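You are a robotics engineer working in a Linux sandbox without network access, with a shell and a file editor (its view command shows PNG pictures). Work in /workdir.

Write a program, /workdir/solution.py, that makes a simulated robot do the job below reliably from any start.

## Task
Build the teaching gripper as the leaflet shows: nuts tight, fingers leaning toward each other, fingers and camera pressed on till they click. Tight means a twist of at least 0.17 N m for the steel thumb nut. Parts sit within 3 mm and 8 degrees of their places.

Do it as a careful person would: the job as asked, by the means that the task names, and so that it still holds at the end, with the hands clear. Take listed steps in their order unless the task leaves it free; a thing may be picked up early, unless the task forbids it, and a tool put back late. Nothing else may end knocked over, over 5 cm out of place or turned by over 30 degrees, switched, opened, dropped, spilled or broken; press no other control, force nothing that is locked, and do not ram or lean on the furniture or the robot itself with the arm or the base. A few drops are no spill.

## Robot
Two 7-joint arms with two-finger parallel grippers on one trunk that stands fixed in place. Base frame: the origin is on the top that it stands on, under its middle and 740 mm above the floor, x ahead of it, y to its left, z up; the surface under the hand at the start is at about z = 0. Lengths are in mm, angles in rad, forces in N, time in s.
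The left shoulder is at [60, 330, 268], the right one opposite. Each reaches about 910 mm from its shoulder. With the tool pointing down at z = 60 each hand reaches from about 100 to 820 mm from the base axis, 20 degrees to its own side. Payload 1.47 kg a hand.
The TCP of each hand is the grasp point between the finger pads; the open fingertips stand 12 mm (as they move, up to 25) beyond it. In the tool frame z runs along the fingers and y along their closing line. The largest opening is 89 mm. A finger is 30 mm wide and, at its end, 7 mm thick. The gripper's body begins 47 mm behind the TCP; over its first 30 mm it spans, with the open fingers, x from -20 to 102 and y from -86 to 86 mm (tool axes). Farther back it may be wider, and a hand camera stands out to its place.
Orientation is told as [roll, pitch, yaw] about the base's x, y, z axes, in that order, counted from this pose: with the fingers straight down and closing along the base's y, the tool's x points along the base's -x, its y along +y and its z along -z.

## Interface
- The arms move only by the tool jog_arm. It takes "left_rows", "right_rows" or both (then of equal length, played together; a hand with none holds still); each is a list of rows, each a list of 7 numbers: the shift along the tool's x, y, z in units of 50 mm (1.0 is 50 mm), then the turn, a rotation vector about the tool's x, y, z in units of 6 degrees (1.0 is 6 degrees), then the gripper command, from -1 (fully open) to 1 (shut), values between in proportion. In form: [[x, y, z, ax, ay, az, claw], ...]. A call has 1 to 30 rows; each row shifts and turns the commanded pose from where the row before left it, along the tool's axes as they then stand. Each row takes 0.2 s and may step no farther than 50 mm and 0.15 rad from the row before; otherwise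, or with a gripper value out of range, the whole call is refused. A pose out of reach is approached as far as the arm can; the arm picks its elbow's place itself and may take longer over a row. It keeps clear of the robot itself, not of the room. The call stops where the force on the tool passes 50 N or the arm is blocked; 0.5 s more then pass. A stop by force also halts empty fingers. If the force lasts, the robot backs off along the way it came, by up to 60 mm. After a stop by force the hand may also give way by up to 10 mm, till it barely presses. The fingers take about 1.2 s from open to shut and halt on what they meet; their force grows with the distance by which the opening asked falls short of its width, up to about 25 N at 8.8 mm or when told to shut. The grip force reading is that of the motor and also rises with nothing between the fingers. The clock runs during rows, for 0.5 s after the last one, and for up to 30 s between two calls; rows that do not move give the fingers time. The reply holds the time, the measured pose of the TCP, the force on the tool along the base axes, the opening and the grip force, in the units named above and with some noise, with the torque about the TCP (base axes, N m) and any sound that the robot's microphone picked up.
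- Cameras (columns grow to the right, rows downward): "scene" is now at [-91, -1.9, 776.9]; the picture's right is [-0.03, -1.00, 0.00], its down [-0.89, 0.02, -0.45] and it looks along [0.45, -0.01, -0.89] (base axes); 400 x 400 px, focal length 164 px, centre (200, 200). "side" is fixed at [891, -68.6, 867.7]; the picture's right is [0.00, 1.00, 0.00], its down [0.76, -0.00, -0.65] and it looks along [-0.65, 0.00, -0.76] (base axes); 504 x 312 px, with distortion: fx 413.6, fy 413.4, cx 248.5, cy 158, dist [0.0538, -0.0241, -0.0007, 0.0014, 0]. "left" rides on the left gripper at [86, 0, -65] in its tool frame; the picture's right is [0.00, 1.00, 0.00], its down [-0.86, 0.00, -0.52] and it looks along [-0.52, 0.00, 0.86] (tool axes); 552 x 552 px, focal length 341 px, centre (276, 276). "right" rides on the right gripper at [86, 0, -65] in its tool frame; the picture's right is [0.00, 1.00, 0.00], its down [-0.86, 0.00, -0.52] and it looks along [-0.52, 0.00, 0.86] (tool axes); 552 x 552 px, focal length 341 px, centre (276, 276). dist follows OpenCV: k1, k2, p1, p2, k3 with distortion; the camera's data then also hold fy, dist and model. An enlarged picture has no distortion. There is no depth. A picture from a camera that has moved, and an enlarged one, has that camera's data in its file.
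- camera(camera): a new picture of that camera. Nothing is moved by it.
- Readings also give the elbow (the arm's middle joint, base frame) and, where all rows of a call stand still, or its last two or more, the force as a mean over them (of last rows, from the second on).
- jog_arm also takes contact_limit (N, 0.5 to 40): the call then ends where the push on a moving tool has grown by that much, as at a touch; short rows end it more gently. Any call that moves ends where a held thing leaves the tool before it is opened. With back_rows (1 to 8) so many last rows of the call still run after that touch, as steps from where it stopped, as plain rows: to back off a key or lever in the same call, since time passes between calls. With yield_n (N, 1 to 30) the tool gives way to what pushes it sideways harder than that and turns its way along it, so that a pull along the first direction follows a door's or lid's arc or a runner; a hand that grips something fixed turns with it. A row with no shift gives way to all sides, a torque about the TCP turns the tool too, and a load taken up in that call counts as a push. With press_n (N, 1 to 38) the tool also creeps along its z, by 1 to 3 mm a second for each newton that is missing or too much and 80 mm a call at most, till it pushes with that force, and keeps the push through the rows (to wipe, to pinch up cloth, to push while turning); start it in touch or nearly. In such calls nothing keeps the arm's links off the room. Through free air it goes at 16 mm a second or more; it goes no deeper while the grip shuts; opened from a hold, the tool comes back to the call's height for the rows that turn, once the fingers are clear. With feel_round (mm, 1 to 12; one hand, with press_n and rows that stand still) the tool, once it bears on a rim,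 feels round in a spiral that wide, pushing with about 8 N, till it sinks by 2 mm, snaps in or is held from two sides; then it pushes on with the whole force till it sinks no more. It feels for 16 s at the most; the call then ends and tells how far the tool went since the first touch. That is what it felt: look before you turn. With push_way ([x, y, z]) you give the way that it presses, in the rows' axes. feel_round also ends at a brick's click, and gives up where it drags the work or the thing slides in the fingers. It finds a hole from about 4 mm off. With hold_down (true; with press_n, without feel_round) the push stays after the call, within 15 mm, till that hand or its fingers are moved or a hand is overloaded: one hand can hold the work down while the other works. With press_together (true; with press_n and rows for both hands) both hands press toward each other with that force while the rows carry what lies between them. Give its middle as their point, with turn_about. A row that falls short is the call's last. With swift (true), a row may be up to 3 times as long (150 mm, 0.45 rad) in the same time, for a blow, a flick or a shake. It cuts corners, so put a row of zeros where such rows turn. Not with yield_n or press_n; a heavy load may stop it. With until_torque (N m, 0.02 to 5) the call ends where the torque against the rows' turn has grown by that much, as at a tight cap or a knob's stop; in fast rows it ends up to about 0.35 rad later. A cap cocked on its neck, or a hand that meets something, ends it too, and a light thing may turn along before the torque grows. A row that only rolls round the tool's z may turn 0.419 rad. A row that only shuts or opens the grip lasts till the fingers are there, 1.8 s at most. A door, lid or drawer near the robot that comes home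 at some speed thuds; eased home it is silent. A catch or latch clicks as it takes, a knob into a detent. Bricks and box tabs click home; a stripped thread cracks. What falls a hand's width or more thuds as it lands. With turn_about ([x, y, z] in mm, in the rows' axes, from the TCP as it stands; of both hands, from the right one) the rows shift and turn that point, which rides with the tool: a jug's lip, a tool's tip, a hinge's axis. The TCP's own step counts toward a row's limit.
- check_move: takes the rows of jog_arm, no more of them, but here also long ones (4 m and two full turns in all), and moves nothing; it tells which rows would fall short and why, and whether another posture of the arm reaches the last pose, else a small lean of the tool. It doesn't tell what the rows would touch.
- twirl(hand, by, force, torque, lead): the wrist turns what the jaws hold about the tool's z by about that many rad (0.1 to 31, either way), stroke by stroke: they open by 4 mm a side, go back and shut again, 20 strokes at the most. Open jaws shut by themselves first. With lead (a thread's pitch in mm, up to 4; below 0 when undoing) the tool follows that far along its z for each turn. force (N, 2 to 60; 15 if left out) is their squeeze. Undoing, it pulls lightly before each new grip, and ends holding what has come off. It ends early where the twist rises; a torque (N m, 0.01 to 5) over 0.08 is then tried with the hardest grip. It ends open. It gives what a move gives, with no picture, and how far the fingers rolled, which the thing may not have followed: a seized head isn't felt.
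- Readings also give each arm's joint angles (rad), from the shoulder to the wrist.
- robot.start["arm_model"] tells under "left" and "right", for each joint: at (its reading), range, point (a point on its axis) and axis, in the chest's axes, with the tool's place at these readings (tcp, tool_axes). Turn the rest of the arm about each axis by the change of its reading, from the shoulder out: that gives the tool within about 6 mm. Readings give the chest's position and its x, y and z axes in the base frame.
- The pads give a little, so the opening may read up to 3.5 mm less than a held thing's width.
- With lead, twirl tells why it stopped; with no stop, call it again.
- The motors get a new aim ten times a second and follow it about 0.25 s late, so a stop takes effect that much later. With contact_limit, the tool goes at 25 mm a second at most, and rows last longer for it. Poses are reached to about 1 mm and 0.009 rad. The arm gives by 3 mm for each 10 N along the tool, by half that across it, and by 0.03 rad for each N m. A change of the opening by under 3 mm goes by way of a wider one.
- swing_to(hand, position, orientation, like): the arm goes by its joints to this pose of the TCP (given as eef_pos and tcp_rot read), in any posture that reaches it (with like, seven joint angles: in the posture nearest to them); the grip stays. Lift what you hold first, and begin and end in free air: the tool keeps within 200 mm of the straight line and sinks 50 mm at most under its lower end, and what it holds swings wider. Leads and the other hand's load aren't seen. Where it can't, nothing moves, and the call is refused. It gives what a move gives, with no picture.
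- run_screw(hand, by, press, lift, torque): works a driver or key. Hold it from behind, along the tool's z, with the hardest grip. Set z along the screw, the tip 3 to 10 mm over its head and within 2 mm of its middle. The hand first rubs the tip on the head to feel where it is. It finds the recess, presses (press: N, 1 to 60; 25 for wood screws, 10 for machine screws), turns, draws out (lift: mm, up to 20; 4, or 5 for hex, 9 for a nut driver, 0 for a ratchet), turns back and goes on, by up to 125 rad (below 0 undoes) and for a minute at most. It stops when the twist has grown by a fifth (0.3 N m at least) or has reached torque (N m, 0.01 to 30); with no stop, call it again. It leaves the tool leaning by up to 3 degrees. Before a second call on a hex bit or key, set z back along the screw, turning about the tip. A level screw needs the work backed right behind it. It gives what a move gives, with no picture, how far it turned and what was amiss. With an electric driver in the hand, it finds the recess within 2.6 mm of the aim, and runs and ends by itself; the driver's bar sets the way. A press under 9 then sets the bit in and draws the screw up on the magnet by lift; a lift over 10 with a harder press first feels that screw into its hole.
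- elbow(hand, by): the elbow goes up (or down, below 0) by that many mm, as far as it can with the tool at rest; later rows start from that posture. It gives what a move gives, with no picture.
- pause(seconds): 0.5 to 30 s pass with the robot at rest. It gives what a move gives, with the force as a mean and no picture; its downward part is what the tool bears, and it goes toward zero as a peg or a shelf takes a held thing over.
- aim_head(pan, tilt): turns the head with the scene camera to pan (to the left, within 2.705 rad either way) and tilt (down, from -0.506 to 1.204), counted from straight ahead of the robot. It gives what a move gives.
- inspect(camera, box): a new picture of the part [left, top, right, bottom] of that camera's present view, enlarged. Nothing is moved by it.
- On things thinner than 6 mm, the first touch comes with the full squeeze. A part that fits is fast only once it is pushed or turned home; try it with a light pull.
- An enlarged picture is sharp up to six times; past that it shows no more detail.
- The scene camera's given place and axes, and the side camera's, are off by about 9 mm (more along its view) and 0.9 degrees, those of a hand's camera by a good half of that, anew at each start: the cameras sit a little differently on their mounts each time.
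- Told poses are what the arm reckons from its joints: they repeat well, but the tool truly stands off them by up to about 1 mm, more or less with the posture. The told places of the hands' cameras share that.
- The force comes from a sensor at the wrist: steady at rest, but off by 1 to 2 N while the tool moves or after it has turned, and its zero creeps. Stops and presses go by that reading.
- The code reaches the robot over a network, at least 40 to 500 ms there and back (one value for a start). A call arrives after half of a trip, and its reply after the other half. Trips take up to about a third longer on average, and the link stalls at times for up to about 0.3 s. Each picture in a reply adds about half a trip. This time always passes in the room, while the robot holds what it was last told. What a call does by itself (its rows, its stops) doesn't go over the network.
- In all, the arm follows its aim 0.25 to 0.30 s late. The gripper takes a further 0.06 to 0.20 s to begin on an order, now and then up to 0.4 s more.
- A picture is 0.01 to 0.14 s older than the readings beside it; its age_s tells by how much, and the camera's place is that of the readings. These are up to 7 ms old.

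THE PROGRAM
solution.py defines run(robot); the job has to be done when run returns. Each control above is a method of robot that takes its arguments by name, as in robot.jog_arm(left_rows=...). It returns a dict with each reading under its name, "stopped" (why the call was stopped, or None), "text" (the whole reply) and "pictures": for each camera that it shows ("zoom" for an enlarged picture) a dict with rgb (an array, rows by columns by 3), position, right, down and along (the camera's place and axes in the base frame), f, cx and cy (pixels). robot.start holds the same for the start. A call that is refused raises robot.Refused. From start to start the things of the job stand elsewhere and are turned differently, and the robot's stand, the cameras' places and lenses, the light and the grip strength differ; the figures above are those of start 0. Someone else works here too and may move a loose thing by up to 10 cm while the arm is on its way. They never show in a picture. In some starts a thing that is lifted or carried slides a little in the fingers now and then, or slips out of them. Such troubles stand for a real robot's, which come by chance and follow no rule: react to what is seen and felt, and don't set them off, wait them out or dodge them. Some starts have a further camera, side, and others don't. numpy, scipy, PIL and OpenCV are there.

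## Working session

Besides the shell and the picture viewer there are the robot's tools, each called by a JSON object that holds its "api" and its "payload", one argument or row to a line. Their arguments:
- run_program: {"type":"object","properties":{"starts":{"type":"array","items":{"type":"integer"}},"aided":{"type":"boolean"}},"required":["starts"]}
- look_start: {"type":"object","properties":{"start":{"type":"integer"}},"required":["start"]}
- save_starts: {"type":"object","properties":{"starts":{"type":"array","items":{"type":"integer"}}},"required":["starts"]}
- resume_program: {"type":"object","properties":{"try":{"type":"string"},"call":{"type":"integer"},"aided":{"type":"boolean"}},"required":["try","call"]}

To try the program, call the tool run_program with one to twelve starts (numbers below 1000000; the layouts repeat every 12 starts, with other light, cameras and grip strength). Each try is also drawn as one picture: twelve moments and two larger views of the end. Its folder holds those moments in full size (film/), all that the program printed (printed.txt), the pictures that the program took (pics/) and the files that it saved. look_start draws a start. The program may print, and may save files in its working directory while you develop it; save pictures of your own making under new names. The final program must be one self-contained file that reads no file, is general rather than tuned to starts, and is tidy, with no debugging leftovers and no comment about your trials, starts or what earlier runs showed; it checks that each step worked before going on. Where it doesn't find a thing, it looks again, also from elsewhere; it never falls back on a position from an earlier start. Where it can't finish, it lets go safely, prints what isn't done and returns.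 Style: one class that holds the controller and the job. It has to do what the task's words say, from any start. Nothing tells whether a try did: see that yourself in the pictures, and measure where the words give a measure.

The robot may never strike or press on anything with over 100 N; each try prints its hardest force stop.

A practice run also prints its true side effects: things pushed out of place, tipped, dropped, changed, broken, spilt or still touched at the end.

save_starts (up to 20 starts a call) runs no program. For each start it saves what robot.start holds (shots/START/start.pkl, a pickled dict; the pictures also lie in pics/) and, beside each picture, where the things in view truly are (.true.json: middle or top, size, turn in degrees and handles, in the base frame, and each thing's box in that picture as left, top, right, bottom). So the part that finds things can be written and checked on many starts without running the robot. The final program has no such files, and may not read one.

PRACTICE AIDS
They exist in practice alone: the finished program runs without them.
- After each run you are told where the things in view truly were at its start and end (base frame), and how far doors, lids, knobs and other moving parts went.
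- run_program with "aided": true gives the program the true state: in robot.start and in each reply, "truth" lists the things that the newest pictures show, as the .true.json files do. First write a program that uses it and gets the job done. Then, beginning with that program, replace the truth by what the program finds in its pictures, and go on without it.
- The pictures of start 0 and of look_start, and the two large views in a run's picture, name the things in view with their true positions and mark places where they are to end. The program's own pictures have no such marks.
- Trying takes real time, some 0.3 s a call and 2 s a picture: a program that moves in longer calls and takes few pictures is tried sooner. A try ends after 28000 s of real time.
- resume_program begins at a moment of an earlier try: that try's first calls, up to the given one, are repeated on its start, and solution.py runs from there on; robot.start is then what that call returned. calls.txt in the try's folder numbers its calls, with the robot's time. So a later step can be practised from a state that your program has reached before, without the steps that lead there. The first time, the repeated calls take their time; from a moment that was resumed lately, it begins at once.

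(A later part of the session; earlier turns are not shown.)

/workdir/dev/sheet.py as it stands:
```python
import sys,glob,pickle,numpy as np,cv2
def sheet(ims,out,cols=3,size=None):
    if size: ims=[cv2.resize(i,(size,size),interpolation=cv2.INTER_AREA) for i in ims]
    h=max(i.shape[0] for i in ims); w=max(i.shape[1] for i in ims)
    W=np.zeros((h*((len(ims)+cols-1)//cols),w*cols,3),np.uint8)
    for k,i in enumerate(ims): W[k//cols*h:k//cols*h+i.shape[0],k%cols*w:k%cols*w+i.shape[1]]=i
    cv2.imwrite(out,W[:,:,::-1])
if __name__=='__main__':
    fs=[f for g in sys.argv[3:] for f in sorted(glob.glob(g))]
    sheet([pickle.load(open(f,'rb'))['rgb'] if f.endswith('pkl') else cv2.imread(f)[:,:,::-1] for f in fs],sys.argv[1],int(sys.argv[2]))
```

View /workdir/runs/019_start63/film.png

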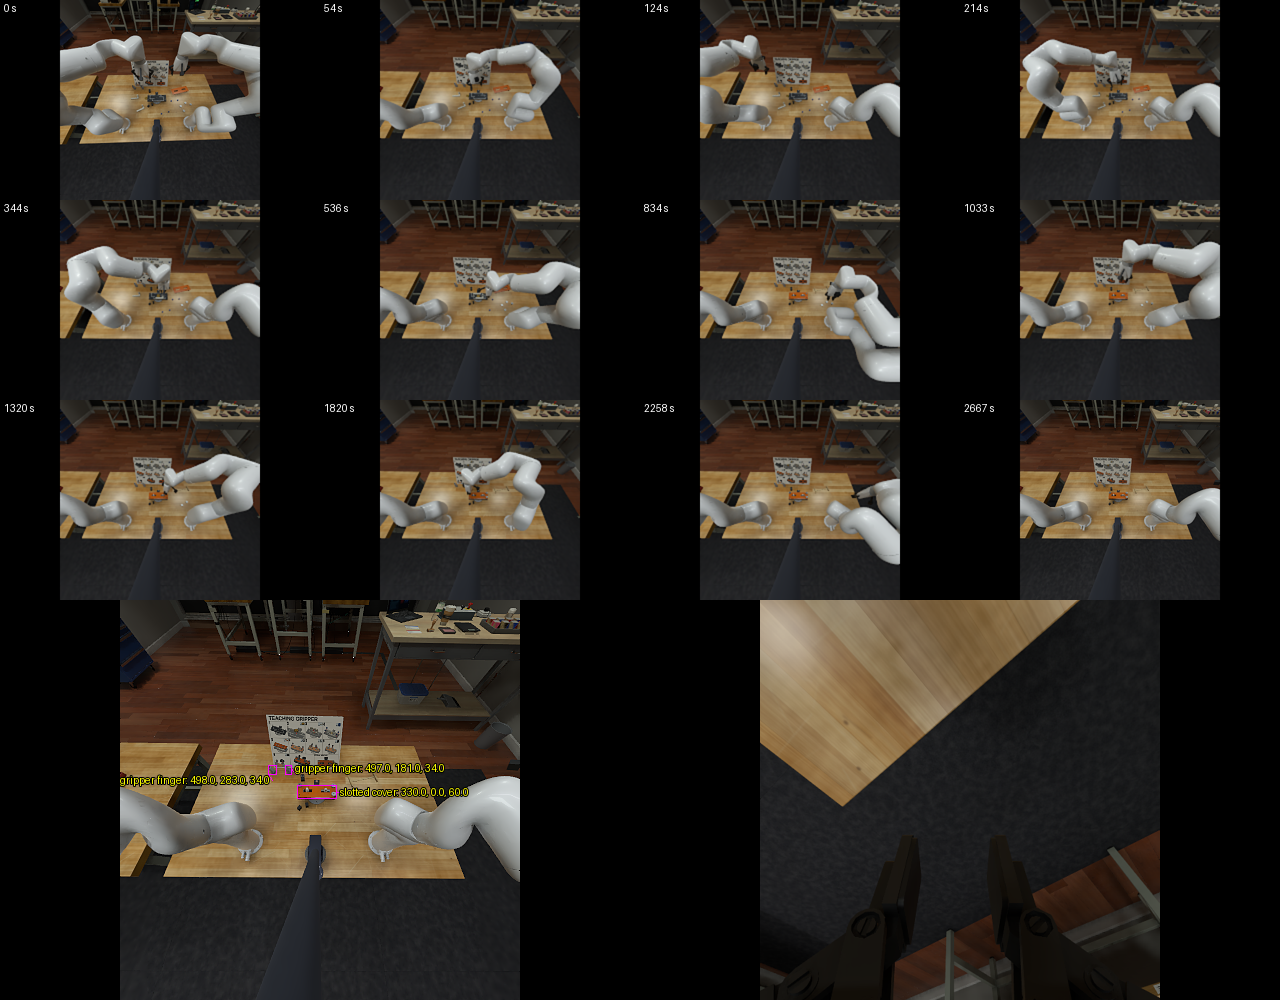

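```bash
cd /workdir/dev; ls ../runs/019_start63/pics | grep png | awk -F_ '$1>=300 && $1<=335' | tr '\n' ' '; python - <<'E'
import ast
for l in open('/workdir/runs/019_start63/truth.txt'):
    n,r=l.split(' ',1)
    try: t=ast.literal_eval(r)
    except Exception as e: continue
    for x in t:
        if 'nut' in x[0] and x[1][0]<200 and int(n)>295: print(n,x)
E
```

```text
302_zoom.png 303_zoom.png 313_zoom.png 317_right.png 322_zoom.png 332_zoom.png 333_zoom.png 296 ('steel thumb nut', [181.0, -293.0, 8.0], -63.0, 0)
297 ('steel thumb nut', [181.0, -293.0, 8.0], -63.0, 0)
298 ('steel thumb nut', [181.0, -293.0, 8.0], -63.0, 0)
299 ('steel thumb nut', [181.0, -293.0, 8.0], -63.0, 0)
301 ('steel thumb nut', [181.0, -293.0, 8.0], -63.0, 0)
302 ('steel thumb nut', [181.0, -293.0, 8.0], -63.0, 0)
303 ('steel thumb nut', [181.0, -293.0, 8.0], -63.0, 0)
305 ('steel thumb nut', [112.0, -348.0, 8.0], -64.0, 0)
306 ('steel thumb nut', [112.0, -348.0, 8.0], -64.0, 0)
308 ('steel thumb nut', [112.0, -348.0, 8.0], -64.0, 0)
309 ('steel thumb nut', [112.0, -348.0, 8.0], -64.0, 0)
311 ('steel thumb nut', [112.0, -348.0, 8.0], -64.0, 0)
312 ('steel thumb nut', [112.0, -348.0, 8.0], -64.0, 0)
313 ('steel thumb nut', [112.0, -348.0, 8.0], -64.0, 0)
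315 ('steel thumb nut', [112.0, -348.0, 8.0], -64.0, 0)
316 ('steel thumb nut', [112.0, -348.0, 8.0], -64.0, 0)
317 ('steel thumb nut', [112.0, -348.0, 8.0], -64.0, 0)
319 ('steel thumb nut', [112.0, -348.0, 8.0], -64.0, 0)
320 ('steel thumb nut', [112.0, -348.0, 8.0], -64.0, 0)
321 ('steel thumb nut', [112.0, -348.0, 8.0], -64.0, 0)
323 ('steel thumb nut', [112.0, -348.0, 8.0], -64.0, 0)
324 ('steel thumb nut', [112.0, -348.0, 8.0], -64.0, 0)
325 ('steel thumb nut', [112.0, -348.0, 8.0], -64.0, 0)
326 ('steel thumb nut', [112.0, -348.0, 8.0], -64.0, 0)
327 ('steel thumb nut', [112.0, -348.0, 8.0], -64.0, 0)
328 ('steel thumb nut', [112.0, -348.0, 8.0], -64.0, 0)
329 ('steel thumb nut', [112.0, -348.0, 8.0], -64.0, 0)
330 ('steel thumb nut', [112.0, -348.0, 8.0], -64.0, 0)
331 ('steel thumb nut', [112.0, -348.0, 8.0], -64.0, 0)
333 ('steel thumb nut', [112.0, -348.0, 8.0], -64.0, 0)
334 ('steel thumb nut', [112.0, -348.0, 8.0], -64.0, 0)
335 ('steel thumb nut', [112.0, -348.0, 8.0], -64.0, 0)
336 ('steel thumb nut', [112.0, -348.0, 8.0], -64.0, 0)
338 ('steel thumb nut', [112.0, -348.0, 8.0], -64.0, 0)
339 ('steel thumb nut', [112.0, -348.0, 8.0], -64.0, 0)
340 ('steel thumb nut', [112.0, -348.0, 8.0], -64.0, 0)
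341 ('steel thumb nut', [112.0, -348.0, 8.0], -64.0, 0)
343 ('steel thumb nut', [112.0, -348.0, 8.0], -64.0, 0)
344 ('steel thumb nut', [112.0, -348.0, 8.0], -64.0, 0)
345 ('steel thumb nut', [112.0, -348.0, 8.0], -64.0, 0)
347 ('steel thumb nut', [112.0, -348.0, 8.0], -64.0, 0)
348 ('steel thumb nut', [112.0, -348.0, 8.0], -64.0, 0)
349 ('steel thumb nut', [112.0, -348.0, 8.0], -64.0, 0)
350 ('steel thumb nut', [112.0, -348.0, 8.0], -64.0, 0)
352 ('steel thumb nut', [112.0, -348.0, 8.0], -64.0, 0)
353 ('steel thumb nut', [112.0, -348.0, 8.0], -64.0, 0)
354 ('steel thumb nut', [112.0, -348.0, 8.0], -64.0, 0)
356 ('steel thumb nut', [112.0, -348.0, 8.0], -64.0, 0)
357 ('steel thumb nut', [112.0, -348.0, 8.0], -64.0, 0)
358 ('steel thumb nut', [112.0, -348.0, 8.0], -64.0, 0)
359 ('steel thumb nut', [112.0, -348.0, 8.0], -64.0, 0)
361 ('steel thumb nut', [112.0, -348.0, 8.0], -64.0, 0)
362 ('steel thumb nut', [112.0, -348.0, 8.0], -64.0, 0)
363 ('steel thumb nut', [112.0, -348.0, 8.0], -64.0, 0)
365 ('steel thumb nut', [112.0, -348.0, 8.0], -64.0, 0)
366 ('steel thumb nut', [112.0, -348.0, 8.0], -64.0, 0)
367 ('steel thumb nut', [112.0, -348.0, 8.0], -64.0, 0)
368 ('steel thumb nut', [112.0, -348.0, 8.0], -64.0, 0)
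370 ('steel thumb nut', [112.0, -348.0, 8.0], -64.0, 0)
371 ('steel thumb nut', [112.0, -348.0, 8.0], -64.0, 0)
372 ('steel thumb nut', [112.0, -348.0, 8.0], -64.0, 0)
374 ('steel thumb nut', [112.0, -348.0, 8.0], -64.0, 0)
375 ('steel thumb nut', [112.0, -348.0, 8.0], -64.0, 0)
376 ('steel thumb nut', [112.0, -348.0, 8.0], -64.0, 0)
378 ('steel thumb nut', [112.0, -348.0, 8.0], -64.0, 0)
379 ('steel thumb nut', [112.0, -348.0, 8.0], -64.0, 0)
380 ('steel thumb nut', [112.0, -348.0, 8.0], -64.0, 0)
381 ('steel thumb nut', [112.0, -348.0, 8.0], -64.0, 0)
383 ('steel thumb nut', [112.0, -348.0, 8.0], -64.0, 0)
384 ('steel thumb nut', [112.0, -348.0, 8.0], -64.0, 0)
385 ('steel thumb nut', [112.0, -348.0, 8.0], -64.0, 0)
386 ('steel thumb nut', [112.0, -348.0, 8.0], -64.0, 0)
387 ('steel thumb nut', [112.0, -348.0, 8.0], -64.0, 0)
389 ('steel thumb nut', [112.0, -348.0, 8.0], -64.0, 0)
390 ('steel thumb nut', [112.0, -348.0, 8.0], -64.0, 0)
391 ('steel thumb nut', [112.0, -348.0, 8.0], -64.0, 0)
393 ('steel thumb nut', [112.0, -348.0, 8.0], -64.0, 0)
394 ('steel thumb nut', [112.0, -348.0, 8.0], -64.0, 0)
395 ('steel thumb nut', [112.0, -348.0, 8.0], -64.0, 0)
396 ('steel thumb nut', [112.0, -348.0, 8.0], -64.0, 0)
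398 ('steel thumb nut', [112.0, -348.0, 8.0], -64.0, 0)
399 ('steel thumb nut', [112.0, -348.0, 8.0], -64.0, 0)
400 ('steel thumb nut', [112.0, -348.0, 8.0], -64.0, 0)
401 ('steel thumb nut', [112.0, -348.0, 8.0], -64.0, 0)
403 ('steel thumb nut', [112.0, -348.0, 8.0], -64.0, 0)
405 ('steel thumb nut', [112.0, -348.0, 8.0], -64.0, 0)
406 ('steel thumb nut', [112.0, -348.0, 8.0], -64.0, 0)
407 ('steel thumb nut', [112.0, -348.0, 8.0], -64.0, 0)
408 ('steel thumb nut', [112.0, -348.0, 8.0], -64.0, 0)
410 ('steel thumb nut', [112.0, -348.0, 8.0], -64.0, 0)
411 ('steel thumb nut', [112.0, -348.0, 8.0], -64.0, 0)
412 ('steel thumb nut', [112.0, -348.0, 8.0], -64.0, 0)
413 ('steel thumb nut', [112.0, -348.0, 8.0], -64.0, 0)
415 ('steel thumb nut', [112.0, -348.0, 8.0], -64.0, 0)
416 ('steel thumb nut', [112.0, -348.0, 8.0], -64.0, 0)
417 ('steel thumb nut', [112.0, -348.0, 8.0], -64.0, 0)
419 ('steel thumb nut', [112.0, -348.0, 8.0], -64.0, 0)
420 ('steel thumb nut', [112.0, -348.0, 8.0], -64.0, 0)
421 ('steel thumb nut', [112.0, -348.0, 8.0], -64.0, 0)
423 ('steel thumb nut', [112.0, -348.0, 8.0], -64.0, 0)
424 ('steel thumb nut', [112.0, -348.0, 8.0], -64.0, 0)
425 ('steel thumb nut', [112.0, -348.0, 8.0], -64.0, 0)
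426 ('steel thumb nut', [112.0, -348.0, 8.0], -64.0, 0)
428 ('steel thumb nut', [112.0, -348.0, 8.0], -64.0, 0)
429 ('steel thumb nut', [112.0, -348.0, 8.0], -64.0, 0)
430 ('steel thumb nut', [112.0, -348.0, 8.0], -64.0, 0)
432 ('steel thumb nut', [112.0, -348.0, 8.0], -64.0, 0)
433 ('steel thumb nut', [112.0, -348.0, 8.0], -64.0, 0)
434 ('steel thumb nut', [112.0, -348.0, 8.0], -64.0, 0)
436 ('steel thumb nut', [112.0, -348.0, 8.0], -64.0, 0)
437 ('steel thumb nut', [112.0, -348.0, 8.0], -64.0, 0)
438 ('steel thumb nut', [112.0, -348.0, 8.0], -64.0, 0)
440 ('steel thumb nut', [112.0, -348.0, 8.0], -64.0, 0)
441 ('steel thumb nut', [112.0, -348.0, 8.0], -64.0, 0)
442 ('steel thumb nut', [112.0, -348.0, 8.0], -64.0, 0)
443 ('steel thumb nut', [112.0, -348.0, 8.0], -64.0, 0)
444 ('steel thumb nut', [112.0, -348.0, 8.0], -64.0, 0)
446 ('steel thumb nut', [112.0, -348.0, 8.0], -64.0, 0)
447 ('steel thumb nut', [112.0, -348.0, 8.0], -64.0, 0)
448 ('steel thumb nut', [112.0, -348.0, 8.0], -64.0, 0)
450 ('steel thumb nut', [112.0, -348.0, 8.0], -64.0, 0)
451 ('steel thumb nut', [112.0, -348.0, 8.0], -64.0, 0)
452 ('steel thumb nut', [112.0, -348.0, 8.0], -64.0, 0)
453 ('steel thumb nut', [112.0, -348.0, 8.0], -64.0, 0)
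455 ('steel thumb nut', [112.0, -348.0, 8.0], -64.0, 0)
456 ('steel thumb nut', [112.0, -348.0, 8.0], -64.0, 0)
457 ('steel thumb nut', [112.0, -348.0, 8.0], -64.0, 0)
458 ('steel thumb nut', [112.0, -348.0, 8.0], -64.0, 0)
459 ('steel thumb nut', [112.0, -348.0, 8.0], -64.0, 0)
460 ('steel thumb nut', [112.0, -348.0, 8.0], -64.0, 0)
462 ('steel thumb nut', [112.0, -348.0, 8.0], -64.0, 0)
463 ('steel thumb nut', [112.0, -348.0, 8.0], -64.0, 0)
464 ('steel thumb nut', [112.0, -348.0, 8.0], -64.0, 0)
466 ('steel thumb nut', [112.0, -348.0, 8.0], -64.0, 0)
467 ('steel thumb nut', [112.0, -348.0, 8.0], -64.0, 0)
468 ('steel thumb nut', [112.0, -348.0, 8.0], -64.0, 0)
469 ('steel thumb nut', [112.0, -348.0, 8.0], -64.0, 0)
471 ('steel thumb nut', [112.0, -348.0, 8.0], -64.0, 0)
472 ('steel thumb nut', [112.0, -348.0, 8.0], -64.0, 0)
473 ('steel thumb nut', [112.0, -348.0, 8.0], -64.0, 0)
475 ('steel thumb nut', [112.0, -348.0, 8.0], -64.0, 0)
476 ('steel thumb nut', [112.0, -348.0, 8.0], -64.0, 0)
477 ('steel thumb nut', [112.0, -348.0, 8.0], -64.0, 0)
479 ('steel thumb nut', [112.0, -348.0, 8.0], -64.0, 0)
480 ('steel thumb nut', [112.0, -348.0, 8.0], -64.0, 0)
481 ('steel thumb nut', [112.0, -348.0, 8.0], -64.0, 0)
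482 ('steel thumb nut', [112.0, -348.0, 8.0], -64.0, 0)
483 ('steel thumb nut', [112.0, -348.0, 8.0], -64.0, 0)
484 ('steel thumb nut', [112.0, -348.0, 8.0], -64.0, 0)
485 ('steel thumb nut', [112.0, -348.0, 8.0], -64.0, 0)
487 ('steel thumb nut', [112.0, -348.0, 8.0], -64.0, 0)
488 ('steel thumb nut', [112.0, -348.0, 8.0], -64.0, 0)
489 ('steel thumb nut', [112.0, -348.0, 8.0], -64.0, 0)
490 ('steel thumb nut', [112.0, -348.0, 8.0], -64.0, 0)
492 ('steel thumb nut', [112.0, -348.0, 8.0], -64.0, 0)
493 ('steel thumb nut', [112.0, -348.0, 8.0], -64.0, 0)
494 ('steel thumb nut', [112.0, -348.0, 8.0], -64.0, 0)
495 ('steel thumb nut', [112.0, -348.0, 8.0], -64.0, 0)
496 ('steel thumb nut', [112.0, -348.0, 8.0], -64.0, 0)
497 ('steel thumb nut', [112.0, -348.0, 8.0], -64.0, 0)
498 ('steel thumb nut', [112.0, -348.0, 8.0], -64.0, 0)
499 ('steel thumb nut', [112.0, -348.0, 8.0], -64.0, 0)
500 ('steel thumb nut', [112.0, -348.0, 8.0], -64.0, 0)
502 ('steel thumb nut', [112.0, -348.0, 8.0], -64.0, 0)
503 ('steel thumb nut', [112.0, -348.0, 8.0], -64.0, 0)
504 ('steel thumb nut', [112.0, -348.0, 8.0], -64.0, 0)
505 ('steel thumb nut', [112.0, -348.0, 8.0], -64.0, 0)
506 ('steel thumb nut', [112.0, -348.0, 8.0], -64.0, 0)
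507 ('steel thumb nut', [112.0, -348.0, 8.0], -64.0, 0)
508 ('steel thumb nut', [112.0, -348.0, 8.0], -64.0, 0)
509 ('steel thumb nut', [112.0, -348.0, 8.0], -64.0, 0)
510 ('steel thumb nut', [112.0, -348.0, 8.0], -64.0, 0)
511 ('steel thumb nut', [112.0, -348.0, 8.0], -64.0, 0)
512 ('steel thumb nut', [112.0, -348.0, 8.0], -64.0, 0)
513 ('steel thumb nut', [112.0, -348.0, 8.0], -64.0, 0)
515 ('steel thumb nut', [112.0, -348.0, 8.0], -64.0, 0)
516 ('steel thumb nut', [112.0, -348.0, 8.0], -64.0, 0)
517 ('steel thumb nut', [112.0, -348.0, 8.0], -64.0, 0)
519 ('steel thumb nut', [112.0, -348.0, 8.0], -64.0, 0)
520 ('steel thumb nut', [112.0, -348.0, 8.0], -64.0, 0)
521 ('steel thumb nut', [112.0, -348.0, 8.0], -64.0, 0)
522 ('steel thumb nut', [112.0, -348.0, 8.0], -64.0, 0)
523 ('steel thumb nut', [112.0, -348.0, 8.0], -64.0, 0)
524 ('steel thumb nut', [112.0, -348.0, 8.0], -64.0, 0)
525 ('steel thumb nut', [112.0, -348.0, 8.0], -64.0, 0)
527 ('steel thumb nut', [112.0, -348.0, 8.0], -64.0, 0)
528 ('steel thumb nut', [112.0, -348.0, 8.0], -64.0, 0)
529 ('steel thumb nut', [112.0, -348.0, 8.0], -64.0, 0)
530 ('steel thumb nut', [112.0, -348.0, 8.0], -64.0, 0)
532 ('steel thumb nut', [112.0, -348.0, 8.0], -64.0, 0)
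533 ('steel thumb nut', [112.0, -348.0, 8.0], -64.0, 0)
534 ('steel thumb nut', [112.0, -348.0, 8.0], -64.0, 0)
535 ('steel thumb nut', [112.0, -348.0, 8.0], -64.0, 0)
536 ('steel thumb nut', [112.0, -348.0, 8.0], -64.0, 0)
537 ('steel thumb nut', [112.0, -348.0, 8.0], -64.0, 0)
539 ('steel thumb nut', [112.0, -348.0, 8.0], -64.0, 0)
540 ('steel thumb nut', [112.0, -348.0, 8.0], -64.0, 0)
541 ('steel thumb nut', [112.0, -348.0, 8.0], -64.0, 0)
542 ('steel thumb nut', [112.0, -348.0, 8.0], -64.0, 0)
543 ('steel thumb nut', [112.0, -348.0, 8.0], -64.0, 0)
544 ('steel thumb nut', [112.0, -348.0, 8.0], -64.0, 0)
545 ('steel thumb nut', [112.0, -348.0, 8.0], -64.0, 0)
546 ('steel thumb nut', [112.0, -348.0, 8.0], -64.0, 0)
547 ('steel thumb nut', [112.0, -348.0, 8.0], -64.0, 0)
549 ('steel thumb nut', [112.0, -348.0, 8.0], -64.0, 0)
550 ('steel thumb nut', [112.0, -348.0, 8.0], -64.0, 0)
551 ('steel thumb nut', [112.0, -348.0, 8.0], -64.0, 0)
553 ('steel thumb nut', [112.0, -348.0, 8.0], -64.0, 0)
554 ('steel thumb nut', [112.0, -348.0, 8.0], -64.0, 0)
555 ('steel thumb nut', [112.0, -348.0, 8.0], -64.0, 0)
556 ('steel thumb nut', [112.0, -348.0, 8.0], -64.0, 0)
557 ('steel thumb nut', [112.0, -348.0, 8.0], -64.0, 0)
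558 ('steel thumb nut', [112.0, -348.0, 8.0], -64.0, 0)
559 ('steel thumb nut', [112.0, -348.0, 8.0], -64.0, 0)
561 ('steel thumb nut', [112.0, -348.0, 8.0], -64.0, 0)
562 ('steel thumb nut', [112.0, -348.0, 8.0], -64.0, 0)
563 ('steel thumb nut', [112.0, -348.0, 8.0], -64.0, 0)
564 ('steel thumb nut', [112.0, -348.0, 8.0], -64.0, 0)
566 ('steel thumb nut', [112.0, -348.0, 8.0], -64.0, 0)
567 ('steel thumb nut', [112.0, -348.0, 8.0], -64.0, 0)
568 ('steel thumb nut', [112.0, -348.0, 8.0], -64.0, 0)
569 ('steel thumb nut', [112.0, -348.0, 8.0], -64.0, 0)
570 ('steel thumb nut', [112.0, -348.0, 8.0], -64.0, 0)
571 ('steel thumb nut', [112.0, -348.0, 8.0], -64.0, 0)
572 ('steel thumb nut', [112.0, -348.0, 8.0], -64.0, 0)
574 ('steel thumb nut', [112.0, -348.0, 8.0], -64.0, 0)
575 ('steel thumb nut', [112.0, -348.0, 8.0], -64.0, 0)
576 ('steel thumb nut', [112.0, -348.0, 8.0], -64.0, 0)
577 ('steel thumb nut', [112.0, -348.0, 8.0], -64.0, 0)
578 ('steel thumb nut', [112.0, -348.0, 8.0], -64.0, 0)
579 ('steel thumb nut', [112.0, -348.0, 8.0], -64.0, 0)
580 ('steel thumb nut', [112.0, -348.0, 8.0], -64.0, 0)
581 ('steel thumb nut', [112.0, -348.0, 8.0], -64.0, 0)
582 ('steel thumb nut', [112.0, -348.0, 8.0], -64.0, 0)
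583 ('steel thumb nut', [112.0, -348.0, 8.0], -64.0, 0)
584 ('steel thumb nut', [112.0, -348.0, 8.0], -64.0, 0)
585 ('steel thumb nut', [112.0, -348.0, 8.0], -64.0, 0)
587 ('steel thumb nut', [112.0, -348.0, 8.0], -64.0, 0)
588 ('steel thumb nut', [112.0, -348.0, 8.0], -64.0, 0)
589 ('steel thumb nut', [112.0, -348.0, 8.0], -64.0, 0)
590 ('steel thumb nut', [112.0, -348.0, 8.0], -64.0, 0)
591 ('steel thumb nut', [112.0, -348.0, 8.0], -64.0, 0)
592 ('steel thumb nut', [112.0, -348.0, 8.0], -64.0, 0)
593 ('steel thumb nut', [112.0, -348.0, 8.0], -64.0, 0)
594 ('steel thumb nut', [112.0, -348.0, 8.0], -64.0, 0)
595 ('steel thumb nut', [112.0, -348.0, 8.0], -64.0, 0)
597 ('steel thumb nut', [112.0, -348.0, 8.0], -64.0, 0)
598 ('steel thumb nut', [112.0, -348.0, 8.0], -64.0, 0)
599 ('steel thumb nut', [112.0, -348.0, 8.0], -64.0, 0)
600 ('steel thumb nut', [112.0, -348.0, 8.0], -64.0, 0)
602 ('steel thumb nut', [112.0, -348.0, 8.0], -64.0, 0)
603 ('steel thumb nut', [112.0, -348.0, 8.0], -64.0, 0)
604 ('steel thumb nut', [112.0, -348.0, 8.0], -64.0, 0)
605 ('steel thumb nut', [112.0, -348.0, 8.0], -64.0, 0)
607 ('steel thumb nut', [112.0, -348.0, 8.0], -64.0, 0)
608 ('steel thumb nut', [112.0, -348.0, 8.0], -64.0, 0)
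609 ('steel thumb nut', [112.0, -348.0, 8.0], -64.0, 0)
611 ('steel thumb nut', [112.0, -348.0, 8.0], -64.0, 0)
612 ('steel thumb nut', [112.0, -348.0, 8.0], -64.0, 0)
613 ('steel thumb nut', [112.0, -348.0, 8.0], -64.0, 0)
615 ('steel thumb nut', [112.0, -348.0, 8.0], -64.0, 0)
616 ('steel thumb nut', [112.0, -348.0, 8.0], -64.0, 0)
617 ('steel thumb nut', [112.0, -348.0, 8.0], -64.0, 0)
619 ('steel thumb nut', [112.0, -348.0, 8.0], -64.0, 0)
620 ('steel thumb nut', [112.0, -348.0, 8.0], -64.0, 0)
621 ('steel thumb nut', [112.0, -348.0, 8.0], -64.0, 0)
622 ('steel thumb nut', [112.0, -348.0, 8.0], -64.0, 0)
624 ('steel thumb nut', [112.0, -348.0, 8.0], -64.0, 0)
625 ('steel thumb nut', [112.0, -348.0, 8.0], -64.0, 0)
626 ('steel thumb nut', [112.0, -348.0, 8.0], -64.0, 0)
628 ('steel thumb nut', [112.0, -348.0, 8.0], -64.0, 0)
629 ('steel thumb nut', [112.0, -348.0, 8.0], -64.0, 0)
630 ('steel thumb nut', [112.0, -348.0, 8.0], -64.0, 0)
631 ('steel thumb nut', [112.0, -348.0, 8.0], -64.0, 0)
633 ('steel thumb nut', [112.0, -348.0, 8.0], -64.0, 0)
634 ('steel thumb nut', [112.0, -348.0, 8.0], -64.0, 0)
635 ('steel thumb nut', [112.0, -348.0, 8.0], -64.0, 0)
637 ('steel thumb nut', [112.0, -348.0, 8.0], -64.0, 0)
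638 ('steel thumb nut', [112.0, -348.0, 8.0], -64.0, 0)
639 ('steel thumb nut', [112.0, -348.0, 8.0], -64.0, 0)
641 ('steel thumb nut', [112.0, -348.0, 8.0], -64.0, 0)
642 ('steel thumb nut', [112.0, -348.0, 8.0], -64.0, 0)
643 ('steel thumb nut', [112.0, -348.0, 8.0], -64.0, 0)
644 ('steel thumb nut', [112.0, -348.0, 8.0], -64.0, 0)
646 ('steel thumb nut', [112.0, -348.0, 8.0], -64.0, 0)
647 ('steel thumb nut', [112.0, -348.0, 8.0], -64.0, 0)
648 ('steel thumb nut', [112.0, -348.0, 8.0], -64.0, 0)
649 ('steel thumb nut', [112.0, -348.0, 8.0], -64.0, 0)
650 ('steel thumb nut', [112.0, -348.0, 8.0], -64.0, 0)
652 ('steel thumb nut', [112.0, -348.0, 8.0], -64.0, 0)
653 ('steel thumb nut', [112.0, -348.0, 8.0], -64.0, 0)
654 ('steel thumb nut', [112.0, -348.0, 8.0], -64.0, 0)
656 ('steel thumb nut', [112.0, -348.0, 8.0], -64.0, 0)
657 ('steel thumb nut', [112.0, -348.0, 8.0], -64.0, 0)
658 ('steel thumb nut', [112.0, -348.0, 8.0], -64.0, 0)
659 ('steel thumb nut', [112.0, -348.0, 8.0], -64.0, 0)
661 ('steel thumb nut', [112.0, -348.0, 8.0], -64.0, 0)
662 ('steel thumb nut', [112.0, -348.0, 8.0], -64.0, 0)
663 ('steel thumb nut', [112.0, -348.0, 8.0], -64.0, 0)
664 ('steel thumb nut', [112.0, -348.0, 8.0], -64.0, 0)
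666 ('steel thumb nut', [112.0, -348.0, 8.0], -64.0, 0)
668 ('steel thumb nut', [112.0, -348.0, 8.0], -64.0, 0)
669 ('steel thumb nut', [112.0, -348.0, 8.0], -64.0, 0)
670 ('steel thumb nut', [112.0, -348.0, 8.0], -64.0, 0)
671 ('steel thumb nut', [112.0, -348.0, 8.0], -64.0, 0)
673 ('steel thumb nut', [112.0, -348.0, 8.0], -64.0, 0)
674 ('steel thumb nut', [112.0, -348.0, 8.0], -64.0, 0)
675 ('steel thumb nut', [112.0, -348.0, 8.0], -64.0, 0)
676 ('steel thumb nut', [112.0, -348.0, 8.0], -64.0, 0)
678 ('steel thumb nut', [112.0, -348.0, 8.0], -64.0, 0)
679 ('steel thumb nut', [112.0, -348.0, 8.0], -64.0, 0)
680 ('steel thumb nut', [112.0, -348.0, 8.0], -64.0, 0)
682 ('steel thumb nut', [112.0, -348.0, 8.0], -64.0, 0)
683 ('steel thumb nut', [112.0, -348.0, 8.0], -64.0, 0)
684 ('steel thumb nut', [112.0, -348.0, 8.0], -64.0, 0)
686 ('steel thumb nut', [112.0, -348.0, 8.0], -64.0, 0)
687 ('steel thumb nut', [112.0, -348.0, 8.0], -64.0, 0)
688 ('steel thumb nut', [112.0, -348.0, 8.0], -64.0, 0)
689 ('steel thumb nut', [112.0, -348.0, 8.0], -64.0, 0)
691 ('steel thumb nut', [112.0, -348.0, 8.0], -64.0, 0)
692 ('steel thumb nut', [112.0, -348.0, 8.0], -64.0, 0)
693 ('steel thumb nut', [112.0, -348.0, 8.0], -64.0, 0)
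695 ('steel thumb nut', [112.0, -348.0, 8.0], -64.0, 0)
696 ('steel thumb nut', [112.0, -348.0, 8.0], -64.0, 0)
697 ('steel thumb nut', [112.0, -348.0, 8.0], -64.0, 0)
699 ('steel thumb nut', [112.0, -348.0, 8.0], -64.0, 0)
700 ('steel thumb nut', [112.0, -348.0, 8.0], -64.0, 0)
701 ('steel thumb nut', [112.0, -348.0, 8.0], -64.0, 0)
703 ('steel thumb nut', [112.0, -348.0, 8.0], -64.0, 0)
704 ('steel thumb nut', [112.0, -348.0, 8.0], -64.0, 0)
705 ('steel thumb nut', [112.0, -348.0, 8.0], -64.0, 0)
706 ('steel thumb nut', [112.0, -348.0, 8.0], -64.0, 0)
707 ('steel thumb nut', [112.0, -348.0, 8.0], -64.0, 0)
709 ('steel thumb nut', [112.0, -348.0, 8.0], -64.0, 0)
710 ('steel thumb nut', [112.0, -348.0, 8.0], -64.0, 0)
711 ('steel thumb nut', [112.0, -348.0, 8.0], -64.0, 0)
713 ('steel thumb nut', [112.0, -348.0, 8.0], -64.0, 0)
714 ('steel thumb nut', [112.0, -348.0, 8.0], -64.0, 0)
715 ('steel thumb nut', [112.0, -348.0, 8.0], -64.0, 0)
716 ('steel thumb nut', [112.0, -348.0, 8.0], -64.0, 0)
718 ('steel thumb nut', [112.0, -348.0, 8.0], -64.0, 0)
719 ('steel thumb nut', [112.0, -348.0, 8.0], -64.0, 0)
720 ('steel thumb nut', [112.0, -348.0, 8.0], -64.0, 0)
721 ('steel thumb nut', [112.0, -348.0, 8.0], -64.0, 0)
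722 ('steel thumb nut', [112.0, -348.0, 8.0], -64.0, 0)
723 ('steel thumb nut', [112.0, -348.0, 8.0], -64.0, 0)
725 ('steel thumb nut', [112.0, -348.0, 8.0], -64.0, 0)
726 ('steel thumb nut', [112.0, -348.0, 8.0], -64.0, 0)
727 ('steel thumb nut', [112.0, -348.0, 8.0], -64.0, 0)
729 ('steel thumb nut', [112.0, -348.0, 8.0], -64.0, 0)
730 ('steel thumb nut', [112.0, -348.0, 8.0], -64.0, 0)
731 ('steel thumb nut', [112.0, -348.0, 8.0], -64.0, 0)
732 ('steel thumb nut', [112.0, -348.0, 8.0], -64.0, 0)
734 ('steel thumb nut', [112.0, -348.0, 8.0], -64.0, 0)
735 ('steel thumb nut', [112.0, -348.0, 8.0], -64.0, 0)
736 ('steel thumb nut', [112.0, -348.0, 8.0], -64.0, 0)
738 ('steel thumb nut', [112.0, -348.0, 8.0], -64.0, 0)
739 ('steel thumb nut', [112.0, -348.0, 8.0], -64.0, 0)
740 ('steel thumb nut', [112.0, -348.0, 8.0], -64.0, 0)
741 ('steel thumb nut', [112.0, -348.0, 8.0], -64.0, 0)
742 ('steel thumb nut', [112.0, -348.0, 8.0], -64.0, 0)
743 ('steel thumb nut', [112.0, -348.0, 8.0], -64.0, 0)
744 ('steel thumb nut', [112.0, -348.0, 8.0], -64.0, 0)
745 ('steel thumb nut', [112.0, -348.0, 8.0], -64.0, 0)
746 ('steel thumb nut', [112.0, -348.0, 8.0], -64.0, 0)
748 ('steel thumb nut', [112.0, -348.0, 8.0], -64.0, 0)
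749 ('steel thumb nut', [112.0, -348.0, 8.0], -64.0, 0)
750 ('steel thumb nut', [112.0, -348.0, 8.0], -64.0, 0)
751 ('steel thumb nut', [112.0, -348.0, 8.0], -64.0, 0)
753 ('steel thumb nut', [112.0, -348.0, 8.0], -64.0, 0)
754 ('steel thumb nut', [112.0, -348.0, 8.0], -64.0, 0)
755 ('steel thumb nut', [112.0, -348.0, 8.0], -64.0, 0)
756 ('steel thumb nut', [112.0, -348.0, 8.0], -64.0, 0)
758 ('steel thumb nut', [112.0, -348.0, 8.0], -64.0, 0)
759 ('steel thumb nut', [112.0, -348.0, 8.0], -64.0, 0)
760 ('steel thumb nut', [112.0, -348.0, 8.0], -64.0, 0)
762 ('steel thumb nut', [112.0, -348.0, 8.0], -64.0, 0)
763 ('steel thumb nut', [112.0, -348.0, 8.0], -64.0, 0)
764 ('steel thumb nut', [112.0, -348.0, 8.0], -64.0, 0)
766 ('steel thumb nut', [112.0, -348.0, 8.0], -64.0, 0)
767 ('steel thumb nut', [112.0, -348.0, 8.0], -64.0, 0)
768 ('steel thumb nut', [112.0, -348.0, 8.0], -64.0, 0)
770 ('steel thumb nut', [112.0, -348.0, 8.0], -64.0, 0)
771 ('steel thumb nut', [112.0, -348.0, 8.0], -64.0, 0)
772 ('steel thumb nut', [112.0, -348.0, 8.0], -64.0, 0)
773 ('steel thumb nut', [112.0, -348.0, 8.0], -64.0, 0)
775 ('steel thumb nut', [112.0, -348.0, 8.0], -64.0, 0)
776 ('steel thumb nut', [112.0, -348.0, 8.0], -64.0, 0)
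777 ('steel thumb nut', [112.0, -348.0, 8.0], -64.0, 0)
779 ('steel thumb nut', [112.0, -348.0, 8.0], -64.0, 0)
780 ('steel thumb nut', [112.0, -348.0, 8.0], -64.0, 0)
781 ('steel thumb nut', [112.0, -348.0, 8.0], -64.0, 0)
782 ('steel thumb nut', [112.0, -348.0, 8.0], -64.0, 0)
784 ('steel thumb nut', [112.0, -348.0, 8.0], -64.0, 0)
785 ('steel thumb nut', [112.0, -348.0, 8.0], -64.0, 0)
786 ('steel thumb nut', [112.0, -348.0, 8.0], -64.0, 0)
788 ('steel thumb nut', [112.0, -348.0, 8.0], -64.0, 0)
789 ('steel thumb nut', [112.0, -348.0, 8.0], -64.0, 0)
790 ('steel thumb nut', [112.0, -348.0, 8.0], -64.0, 0)
792 ('steel thumb nut', [112.0, -348.0, 8.0], -64.0, 0)
793 ('steel thumb nut', [112.0, -348.0, 8.0], -64.0, 0)
794 ('steel thumb nut', [112.0, -348.0, 8.0], -64.0, 0)
795 ('steel thumb nut', [112.0, -348.0, 8.0], -64.0, 0)
797 ('steel thumb nut', [112.0, -348.0, 8.0], -64.0, 0)
798 ('steel thumb nut', [112.0, -348.0, 8.0], -64.0, 0)
799 ('steel thumb nut', [112.0, -348.0, 8.0], -64.0, 0)
800 ('steel thumb nut', [112.0, -348.0, 8.0], -64.0, 0)
801 ('steel thumb nut', [112.0, -348.0, 8.0], -64.0, 0)
803 ('steel thumb nut', [112.0, -348.0, 8.0], -64.0, 0)
804 ('steel thumb nut', [112.0, -348.0, 8.0], -64.0, 0)
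805 ('steel thumb nut', [112.0, -348.0, 8.0], -64.0, 0)
807 ('steel thumb nut', [112.0, -348.0, 8.0], -64.0, 0)
808 ('steel thumb nut', [112.0, -348.0, 8.0], -64.0, 0)
809 ('steel thumb nut', [112.0, -348.0, 8.0], -64.0, 0)
810 ('steel thumb nut', [112.0, -348.0, 8.0], -64.0, 0)
812 ('steel thumb nut', [112.0, -348.0, 8.0], -64.0, 0)
813 ('steel thumb nut', [112.0, -348.0, 8.0], -64.0, 0)
814 ('steel thumb nut', [112.0, -348.0, 8.0], -64.0, 0)
815 ('steel thumb nut', [112.0, -348.0, 8.0], -64.0, 0)
817 ('steel thumb nut', [112.0, -348.0, 8.0], -64.0, 0)
819 ('steel thumb nut', [112.0, -348.0, 8.0], -64.0, 0)
820 ('steel thumb nut', [112.0, -348.0, 8.0], -64.0, 0)
821 ('steel thumb nut', [112.0, -348.0, 8.0], -64.0, 0)
822 ('steel thumb nut', [112.0, -348.0, 8.0], -64.0, 0)
824 ('steel thumb nut', [112.0, -348.0, 8.0], -64.0, 0)
825 ('steel thumb nut', [112.0, -348.0, 8.0], -64.0, 0)
826 ('steel thumb nut', [112.0, -348.0, 8.0], -64.0, 0)
827 ('steel thumb nut', [112.0, -348.0, 8.0], -64.0, 0)
829 ('steel thumb nut', [112.0, -348.0, 8.0], -64.0, 0)
830 ('steel thumb nut', [112.0, -348.0, 8.0], -64.0, 0)
831 ('steel thumb nut', [112.0, -348.0, 8.0], -64.0, 0)
833 ('steel thumb nut', [112.0, -348.0, 8.0], -64.0, 0)
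834 ('steel thumb nut', [112.0, -348.0, 8.0], -64.0, 0)
835 ('steel thumb nut', [112.0, -348.0, 8.0], -64.0, 0)
837 ('steel thumb nut', [112.0, -348.0, 8.0], -64.0, 0)
838 ('steel thumb nut', [112.0, -348.0, 8.0], -64.0, 0)
839 ('steel thumb nut', [112.0, -348.0, 8.0], -64.0, 0)
841 ('steel thumb nut', [112.0, -348.0, 8.0], -64.0, 0)
842 ('steel thumb nut', [112.0, -348.0, 8.0], -64.0, 0)
843 ('steel thumb nut', [112.0, -348.0, 8.0], -64.0, 0)
845 ('steel thumb nut', [112.0, -348.0, 8.0], -64.0, 0)
846 ('steel thumb nut', [112.0, -348.0, 8.0], -64.0, 0)
847 ('steel thumb nut', [112.0, -348.0, 8.0], -64.0, 0)
849 ('steel thumb nut', [112.0, -348.0, 8.0], -64.0, 0)
850 ('steel thumb nut', [112.0, -348.0, 8.0], -64.0, 0)
851 ('steel thumb nut', [112.0, -348.0, 8.0], -64.0, 0)
853 ('steel thumb nut', [112.0, -348.0, 8.0], -64.0, 0)
854 ('steel thumb nut', [112.0, -348.0, 8.0], -64.0, 0)
855 ('steel thumb nut', [112.0, -348.0, 8.0], -64.0, 0)
856 ('steel thumb nut', [112.0, -348.0, 8.0], -64.0, 0)
857 ('steel thumb nut', [112.0, -348.0, 8.0], -64.0, 0)
859 ('steel thumb nut', [112.0, -348.0, 8.0], -64.0, 0)
860 ('steel thumb nut', [112.0, -348.0, 8.0], -64.0, 0)
861 ('steel thumb nut', [112.0, -348.0, 8.0], -64.0, 0)
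863 ('steel thumb nut', [112.0, -348.0, 8.0], -64.0, 0)
864 ('steel thumb nut', [112.0, -348.0, 8.0], -64.0, 0)
865 ('steel thumb nut', [112.0, -348.0, 8.0], -64.0, 0)
866 ('steel thumb nut', [112.0, -348.0, 8.0], -64.0, 0)
868 ('steel thumb nut', [112.0, -348.0, 8.0], -64.0, 0)
869 ('steel thumb nut', [112.0, -348.0, 8.0], -64.0, 0)
870 ('steel thumb nut', [112.0, -348.0, 8.0], -64.0, 0)
871 ('steel thumb nut', [112.0, -348.0, 8.0], -64.0, 0)
872 ('steel thumb nut', [112.0, -348.0, 8.0], -64.0, 0)
873 ('steel thumb nut', [112.0, -348.0, 8.0], -64.0, 0)
875 ('steel thumb nut', [112.0, -348.0, 8.0], -64.0, 0)
876 ('steel thumb nut', [112.0, -348.0, 8.0], -64.0, 0)
877 ('steel thumb nut', [112.0, -348.0, 8.0], -64.0, 0)
879 ('steel thumb nut', [112.0, -348.0, 8.0], -64.0, 0)
880 ('steel thumb nut', [112.0, -348.0, 8.0], -64.0, 0)
881 ('steel thumb nut', [112.0, -348.0, 8.0], -64.0, 0)
882 ('steel thumb nut', [112.0, -348.0, 8.0], -64.0, 0)
884 ('steel thumb nut', [112.0, -348.0, 8.0], -64.0, 0)
885 ('steel thumb nut', [112.0, -348.0, 8.0], -64.0, 0)
886 ('steel thumb nut', [112.0, -348.0, 8.0], -64.0, 0)
888 ('steel thumb nut', [112.0, -348.0, 8.0], -64.0, 0)
889 ('steel thumb nut', [112.0, -348.0, 8.0], -64.0, 0)
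890 ('steel thumb nut', [112.0, -348.0, 8.0], -64.0, 0)
```

```bash
cd /workdir/dev; cat t_col.py; echo ------; cat t_plan.py; echo ------; cat lib.py
```

```text
from lib import *
C=pickle.load(open('cal.pkl','rb'))
NAMES={'brass pinion':'pinion','spacer':'spacer','toothed rack':'rack','gripper finger':'finger','slotted cover':'cover','rubber tip':'tip','steel thumb nut':'nut','wrist camera':'camera'}
def true_things(truth):
    out=[]
    for t in truth:
        if t['name'] in NAMES:
            k=NAMES[t['name']]; m=SHAPES[k].middle
            out.append((k,pose(*t['centre'][:2],t['foot_top_z'][0],(t['yaw']+(0 if k=='camera' else 90))*DEG+(90*DEG if k=='camera' else 0))@pose(-m[0],-m[1])))
    return out
COL=make_shape([drum(66,0,12,16),drum(58,12,170,16),drum(125,170,350,16)],spacing=5)
POLE=make_shape([drum(52,0,60,16),box(-40,30,-30,30,60,600)],spacing=5)
def views(s):
    for d in load(f'00[78]_start{s}/shot_*.pkl'):
        if d['name'] in('full','jaws'): continue
        v=make_view(d,camT(d)@C[s]['scene'] if d['cam']=='scene' else d['T']@C[s][d['cam']][0])
        fixed=[(SHAPES['base'],C[s]['left'][1]),(SHAPES['leaflet'],C[s]['leaflet']),(COL,pose(60,330)),(COL,pose(60,-330)),(POLE,pose())]
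        if d['cam']!='scene': fixed+=[(jaws_shape(89),d['T']),(links_shape(89),d['T'])]
        yield d,v,fixed
if __name__=='__main__':
    R={}
    for s in range(12):
        for d,v,fixed in views(s):
            g=np.stack(np.meshgrid(*[np.arange(4,v.rgb.shape[0],8)]*2),-1).reshape(-1,2); P=on_level(v,g,0.)
            free=~hidden(P,v.camera[:3,3],fixed,2)&(P[:,0]>0)&(P[:,0]<700)&(abs(P[:,1])<650)
            wood=np.median(v.rgb[g[free,1],g[free,0]],0)
            for k,T in true_things(C[s]['truth']):
                if visible_edges(SHAPES[k],T,v,fixed)[3]<.9: continue
                f=fit_pose(SHAPES[k],T,[v],[5,5,.5,.002,.002,.1],3,fixed)
                pts=SHAPES[k].skin; pts=pts[~hidden(apply(f.pose,pts),v.camera[:3,3],[(SHAPES[k],f.pose)],-.5)]
                c=np.log((sample(v.rgb,project(v,apply(f.pose,pts)))+5.)/(wood+5))
                c=np.c_[c[:,1],c[:,0]-c[:,1],c[:,2]-c[:,1]]
                R.setdefault(k,[]).append([*np.median(c,0),f.score,np.linalg.norm(f.pose[:2,3]-T[:2,3])])
    for k,r in R.items(): print(k,len(r)); print(np.percentile(r,[0,3,50,97,100],axis=0).T.round(2).tolist())
------
from lib import *
import time
C=pickle.load(open('cal.pkl','rb'))
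NAMES={'brass pinion':'pinion','spacer':'spacer','toothed rack':'rack','gripper finger':'finger','slotted cover':'cover','rubber tip':'tip','steel thumb nut':'nut','wrist camera':'camera'}
def true_things(truth):
    out=[]
    for t in truth:
        if t['name'] in NAMES:
            k=NAMES[t['name']]; m=SHAPES[k].middle
            T=pose(*t['centre'][:2],t['foot_top_z'][0],(t['yaw']+90)*DEG)@pose(-m[0],-m[1])
            if not any(o.kind==k and np.linalg.norm(o.pose[:3,3]-T[:3,3])<5 for o in out): out.append(Thing(k,T))
    return out
class R: pass
def builder(s):
    r=R(); r.start=pickle.load(open(f'/workdir/shots/{s}/start.pkl','rb'))
    b=Builder(r)
    b.bases={h:C[s][h][1] for h in SIDES}
    b.furniture.append((SHAPES['easel'],C[s]['leaflet']))
    b.loose=true_things(C[s]['truth'])
    cams={0:(397,94,79),1:(343,214,81),2:(411,84,61),3:(454,89,98),5:(350,159,78),6:(338,191,116),7:(384,107,96),8:(346,8,63),9:(394,99,87),10:(278,155,111),11:(369,204,63)}
    if s in cams: b.loose.append(Thing('camera',pose(*cams[s][:2],0,cams[s][2]*DEG)))
    return b
if __name__=='__main__':
  for s in map(int,sys.argv[1:]):
    b=builder(s); print('layout',s,len(b.loose))
    for step in STEPS:
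        for k in range(3):
            t=time.time()
            things=[t for t in b.loose if t.kind==step.kind]
            if not things: print('none',step.name); break
            thing=max(things,key=lambda thing: distance([body_of(thing)], skin_of(b.bodies(but=thing))))
            plan,direct=b.plan(thing,step,SIDES)
            b.loose=[o for o in b.loose if o is not thing]
            if plan is None: print('  NO PLAN',step.name,middle_of(thing).round()); break
            if plan.cost>5.5 or not direct or time.time()-t>5: print('  %-9s'%step.name,middle_of(thing)[:2].round(),direct,plan.hand,'cost %.1f grasp %.1f'%(plan.cost,plan.grasp.cost),plan.grasp.width,plan.grasp.opening,show(plan.pick)[2:].round(),show(plan.place)[3:].round(),'%.1fs'%(time.time()-t))
            if direct: break
            b.loose.append(Thing(thing.kind,plan.place@inverse(plan.grasp.pose)))
        b.built[step.name]=step
------
import glob,pickle,sys,os
os.environ["OMP_NUM_THREADS"]="1"; os.environ["OPENBLAS_NUM_THREADS"]="1"
for _f in sorted(glob.glob('/workdir/dev/p[0-9]_*.py')): exec(compile(open(_f).read(),_f,'exec'))
sys.path.insert(0,'/workdir/dev')
from sheet import sheet
np.set_printoptions(precision=3,suppress=True,linewidth=200)
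NOM=np.eye(4); NOM[:3,:3]=np.array([[0,1,0],[-.8557,0,-.5175],[-.5175,0,.8557]]).T; NOM[:3,:3]=Rotation.from_matrix(NOM[:3,:3]).as_matrix(); NOM[:3,3]=86,0,-65
def load(g): return [pickle.load(open(f,'rb')) for f in sorted(glob.glob('/workdir/runs/'+g))]
def toolT(d,key='tool'):
    T=np.eye(4); T[:3,3],T[:3,:3]=d[key]; return T
def camT(d):
    T=np.eye(4); T[:3,3]=d['position']; T[:3,:3]=Rotation.from_matrix(np.c_[d['right'],d['down'],d['along']]).as_matrix(); return T
def draw(view,items,others=(),k=1):
    im=cv2.resize(view.rgb,None,fx=k,fy=k,interpolation=cv2.INTER_CUBIC)
    for sh,T in items:
        p,t,rim,_=visible_edges(sh,T,view,others)
        for (u,v),r in zip((project(view,apply(T,p))+.5)*k-.5,rim):
            cv2.circle(im,(int(round(u)),int(round(v))),1 if k>1 or view.f>700 else 0,(0,255,0) if r else (255,0,255),-1)
    return im
def tri(views,pix):
    A=np.zeros((3,3)); b=np.zeros(3)
    for v,p in zip(views,pix):
        d=unit(v.camera[:3,:3]@np.r_[(np.array(p)-v.centre)/v.f,1]); M=np.eye(3)-np.outer(d,d); A+=M; b+=M@v.camera[:3,3]
    X=np.linalg.solve(A,b); return X
def show(T): return np.r_[T[:3,3],Rotation.from_matrix(T[:3,:3]).as_euler('xyz')/DEG].round(2)
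def thaw(v):
    if isinstance(v, tuple):
        if v[0] == "@shape": return {**SHAPES, "POLE": POLE, "COLUMN": COLUMN}[v[1]]
        if v[0] == "@nt": return globals()[v[1]](*map(thaw, v[2]))
        return (list if v[0] == "@list" else tuple)(map(thaw, v[1]))
    if isinstance(v, dict): return {k: thaw(x) for k, x in v.items()}
    return v
def builder(run,call):
    b=Builder.__new__(Builder); b.put_at, b.first_seen, b.taken_from = np.zeros(3), [], pose(); vars(b).update(thaw(pickle.load(open('/workdir/runs/%s/state_%04d.pkl'%(run,call),'rb')))); return b
```

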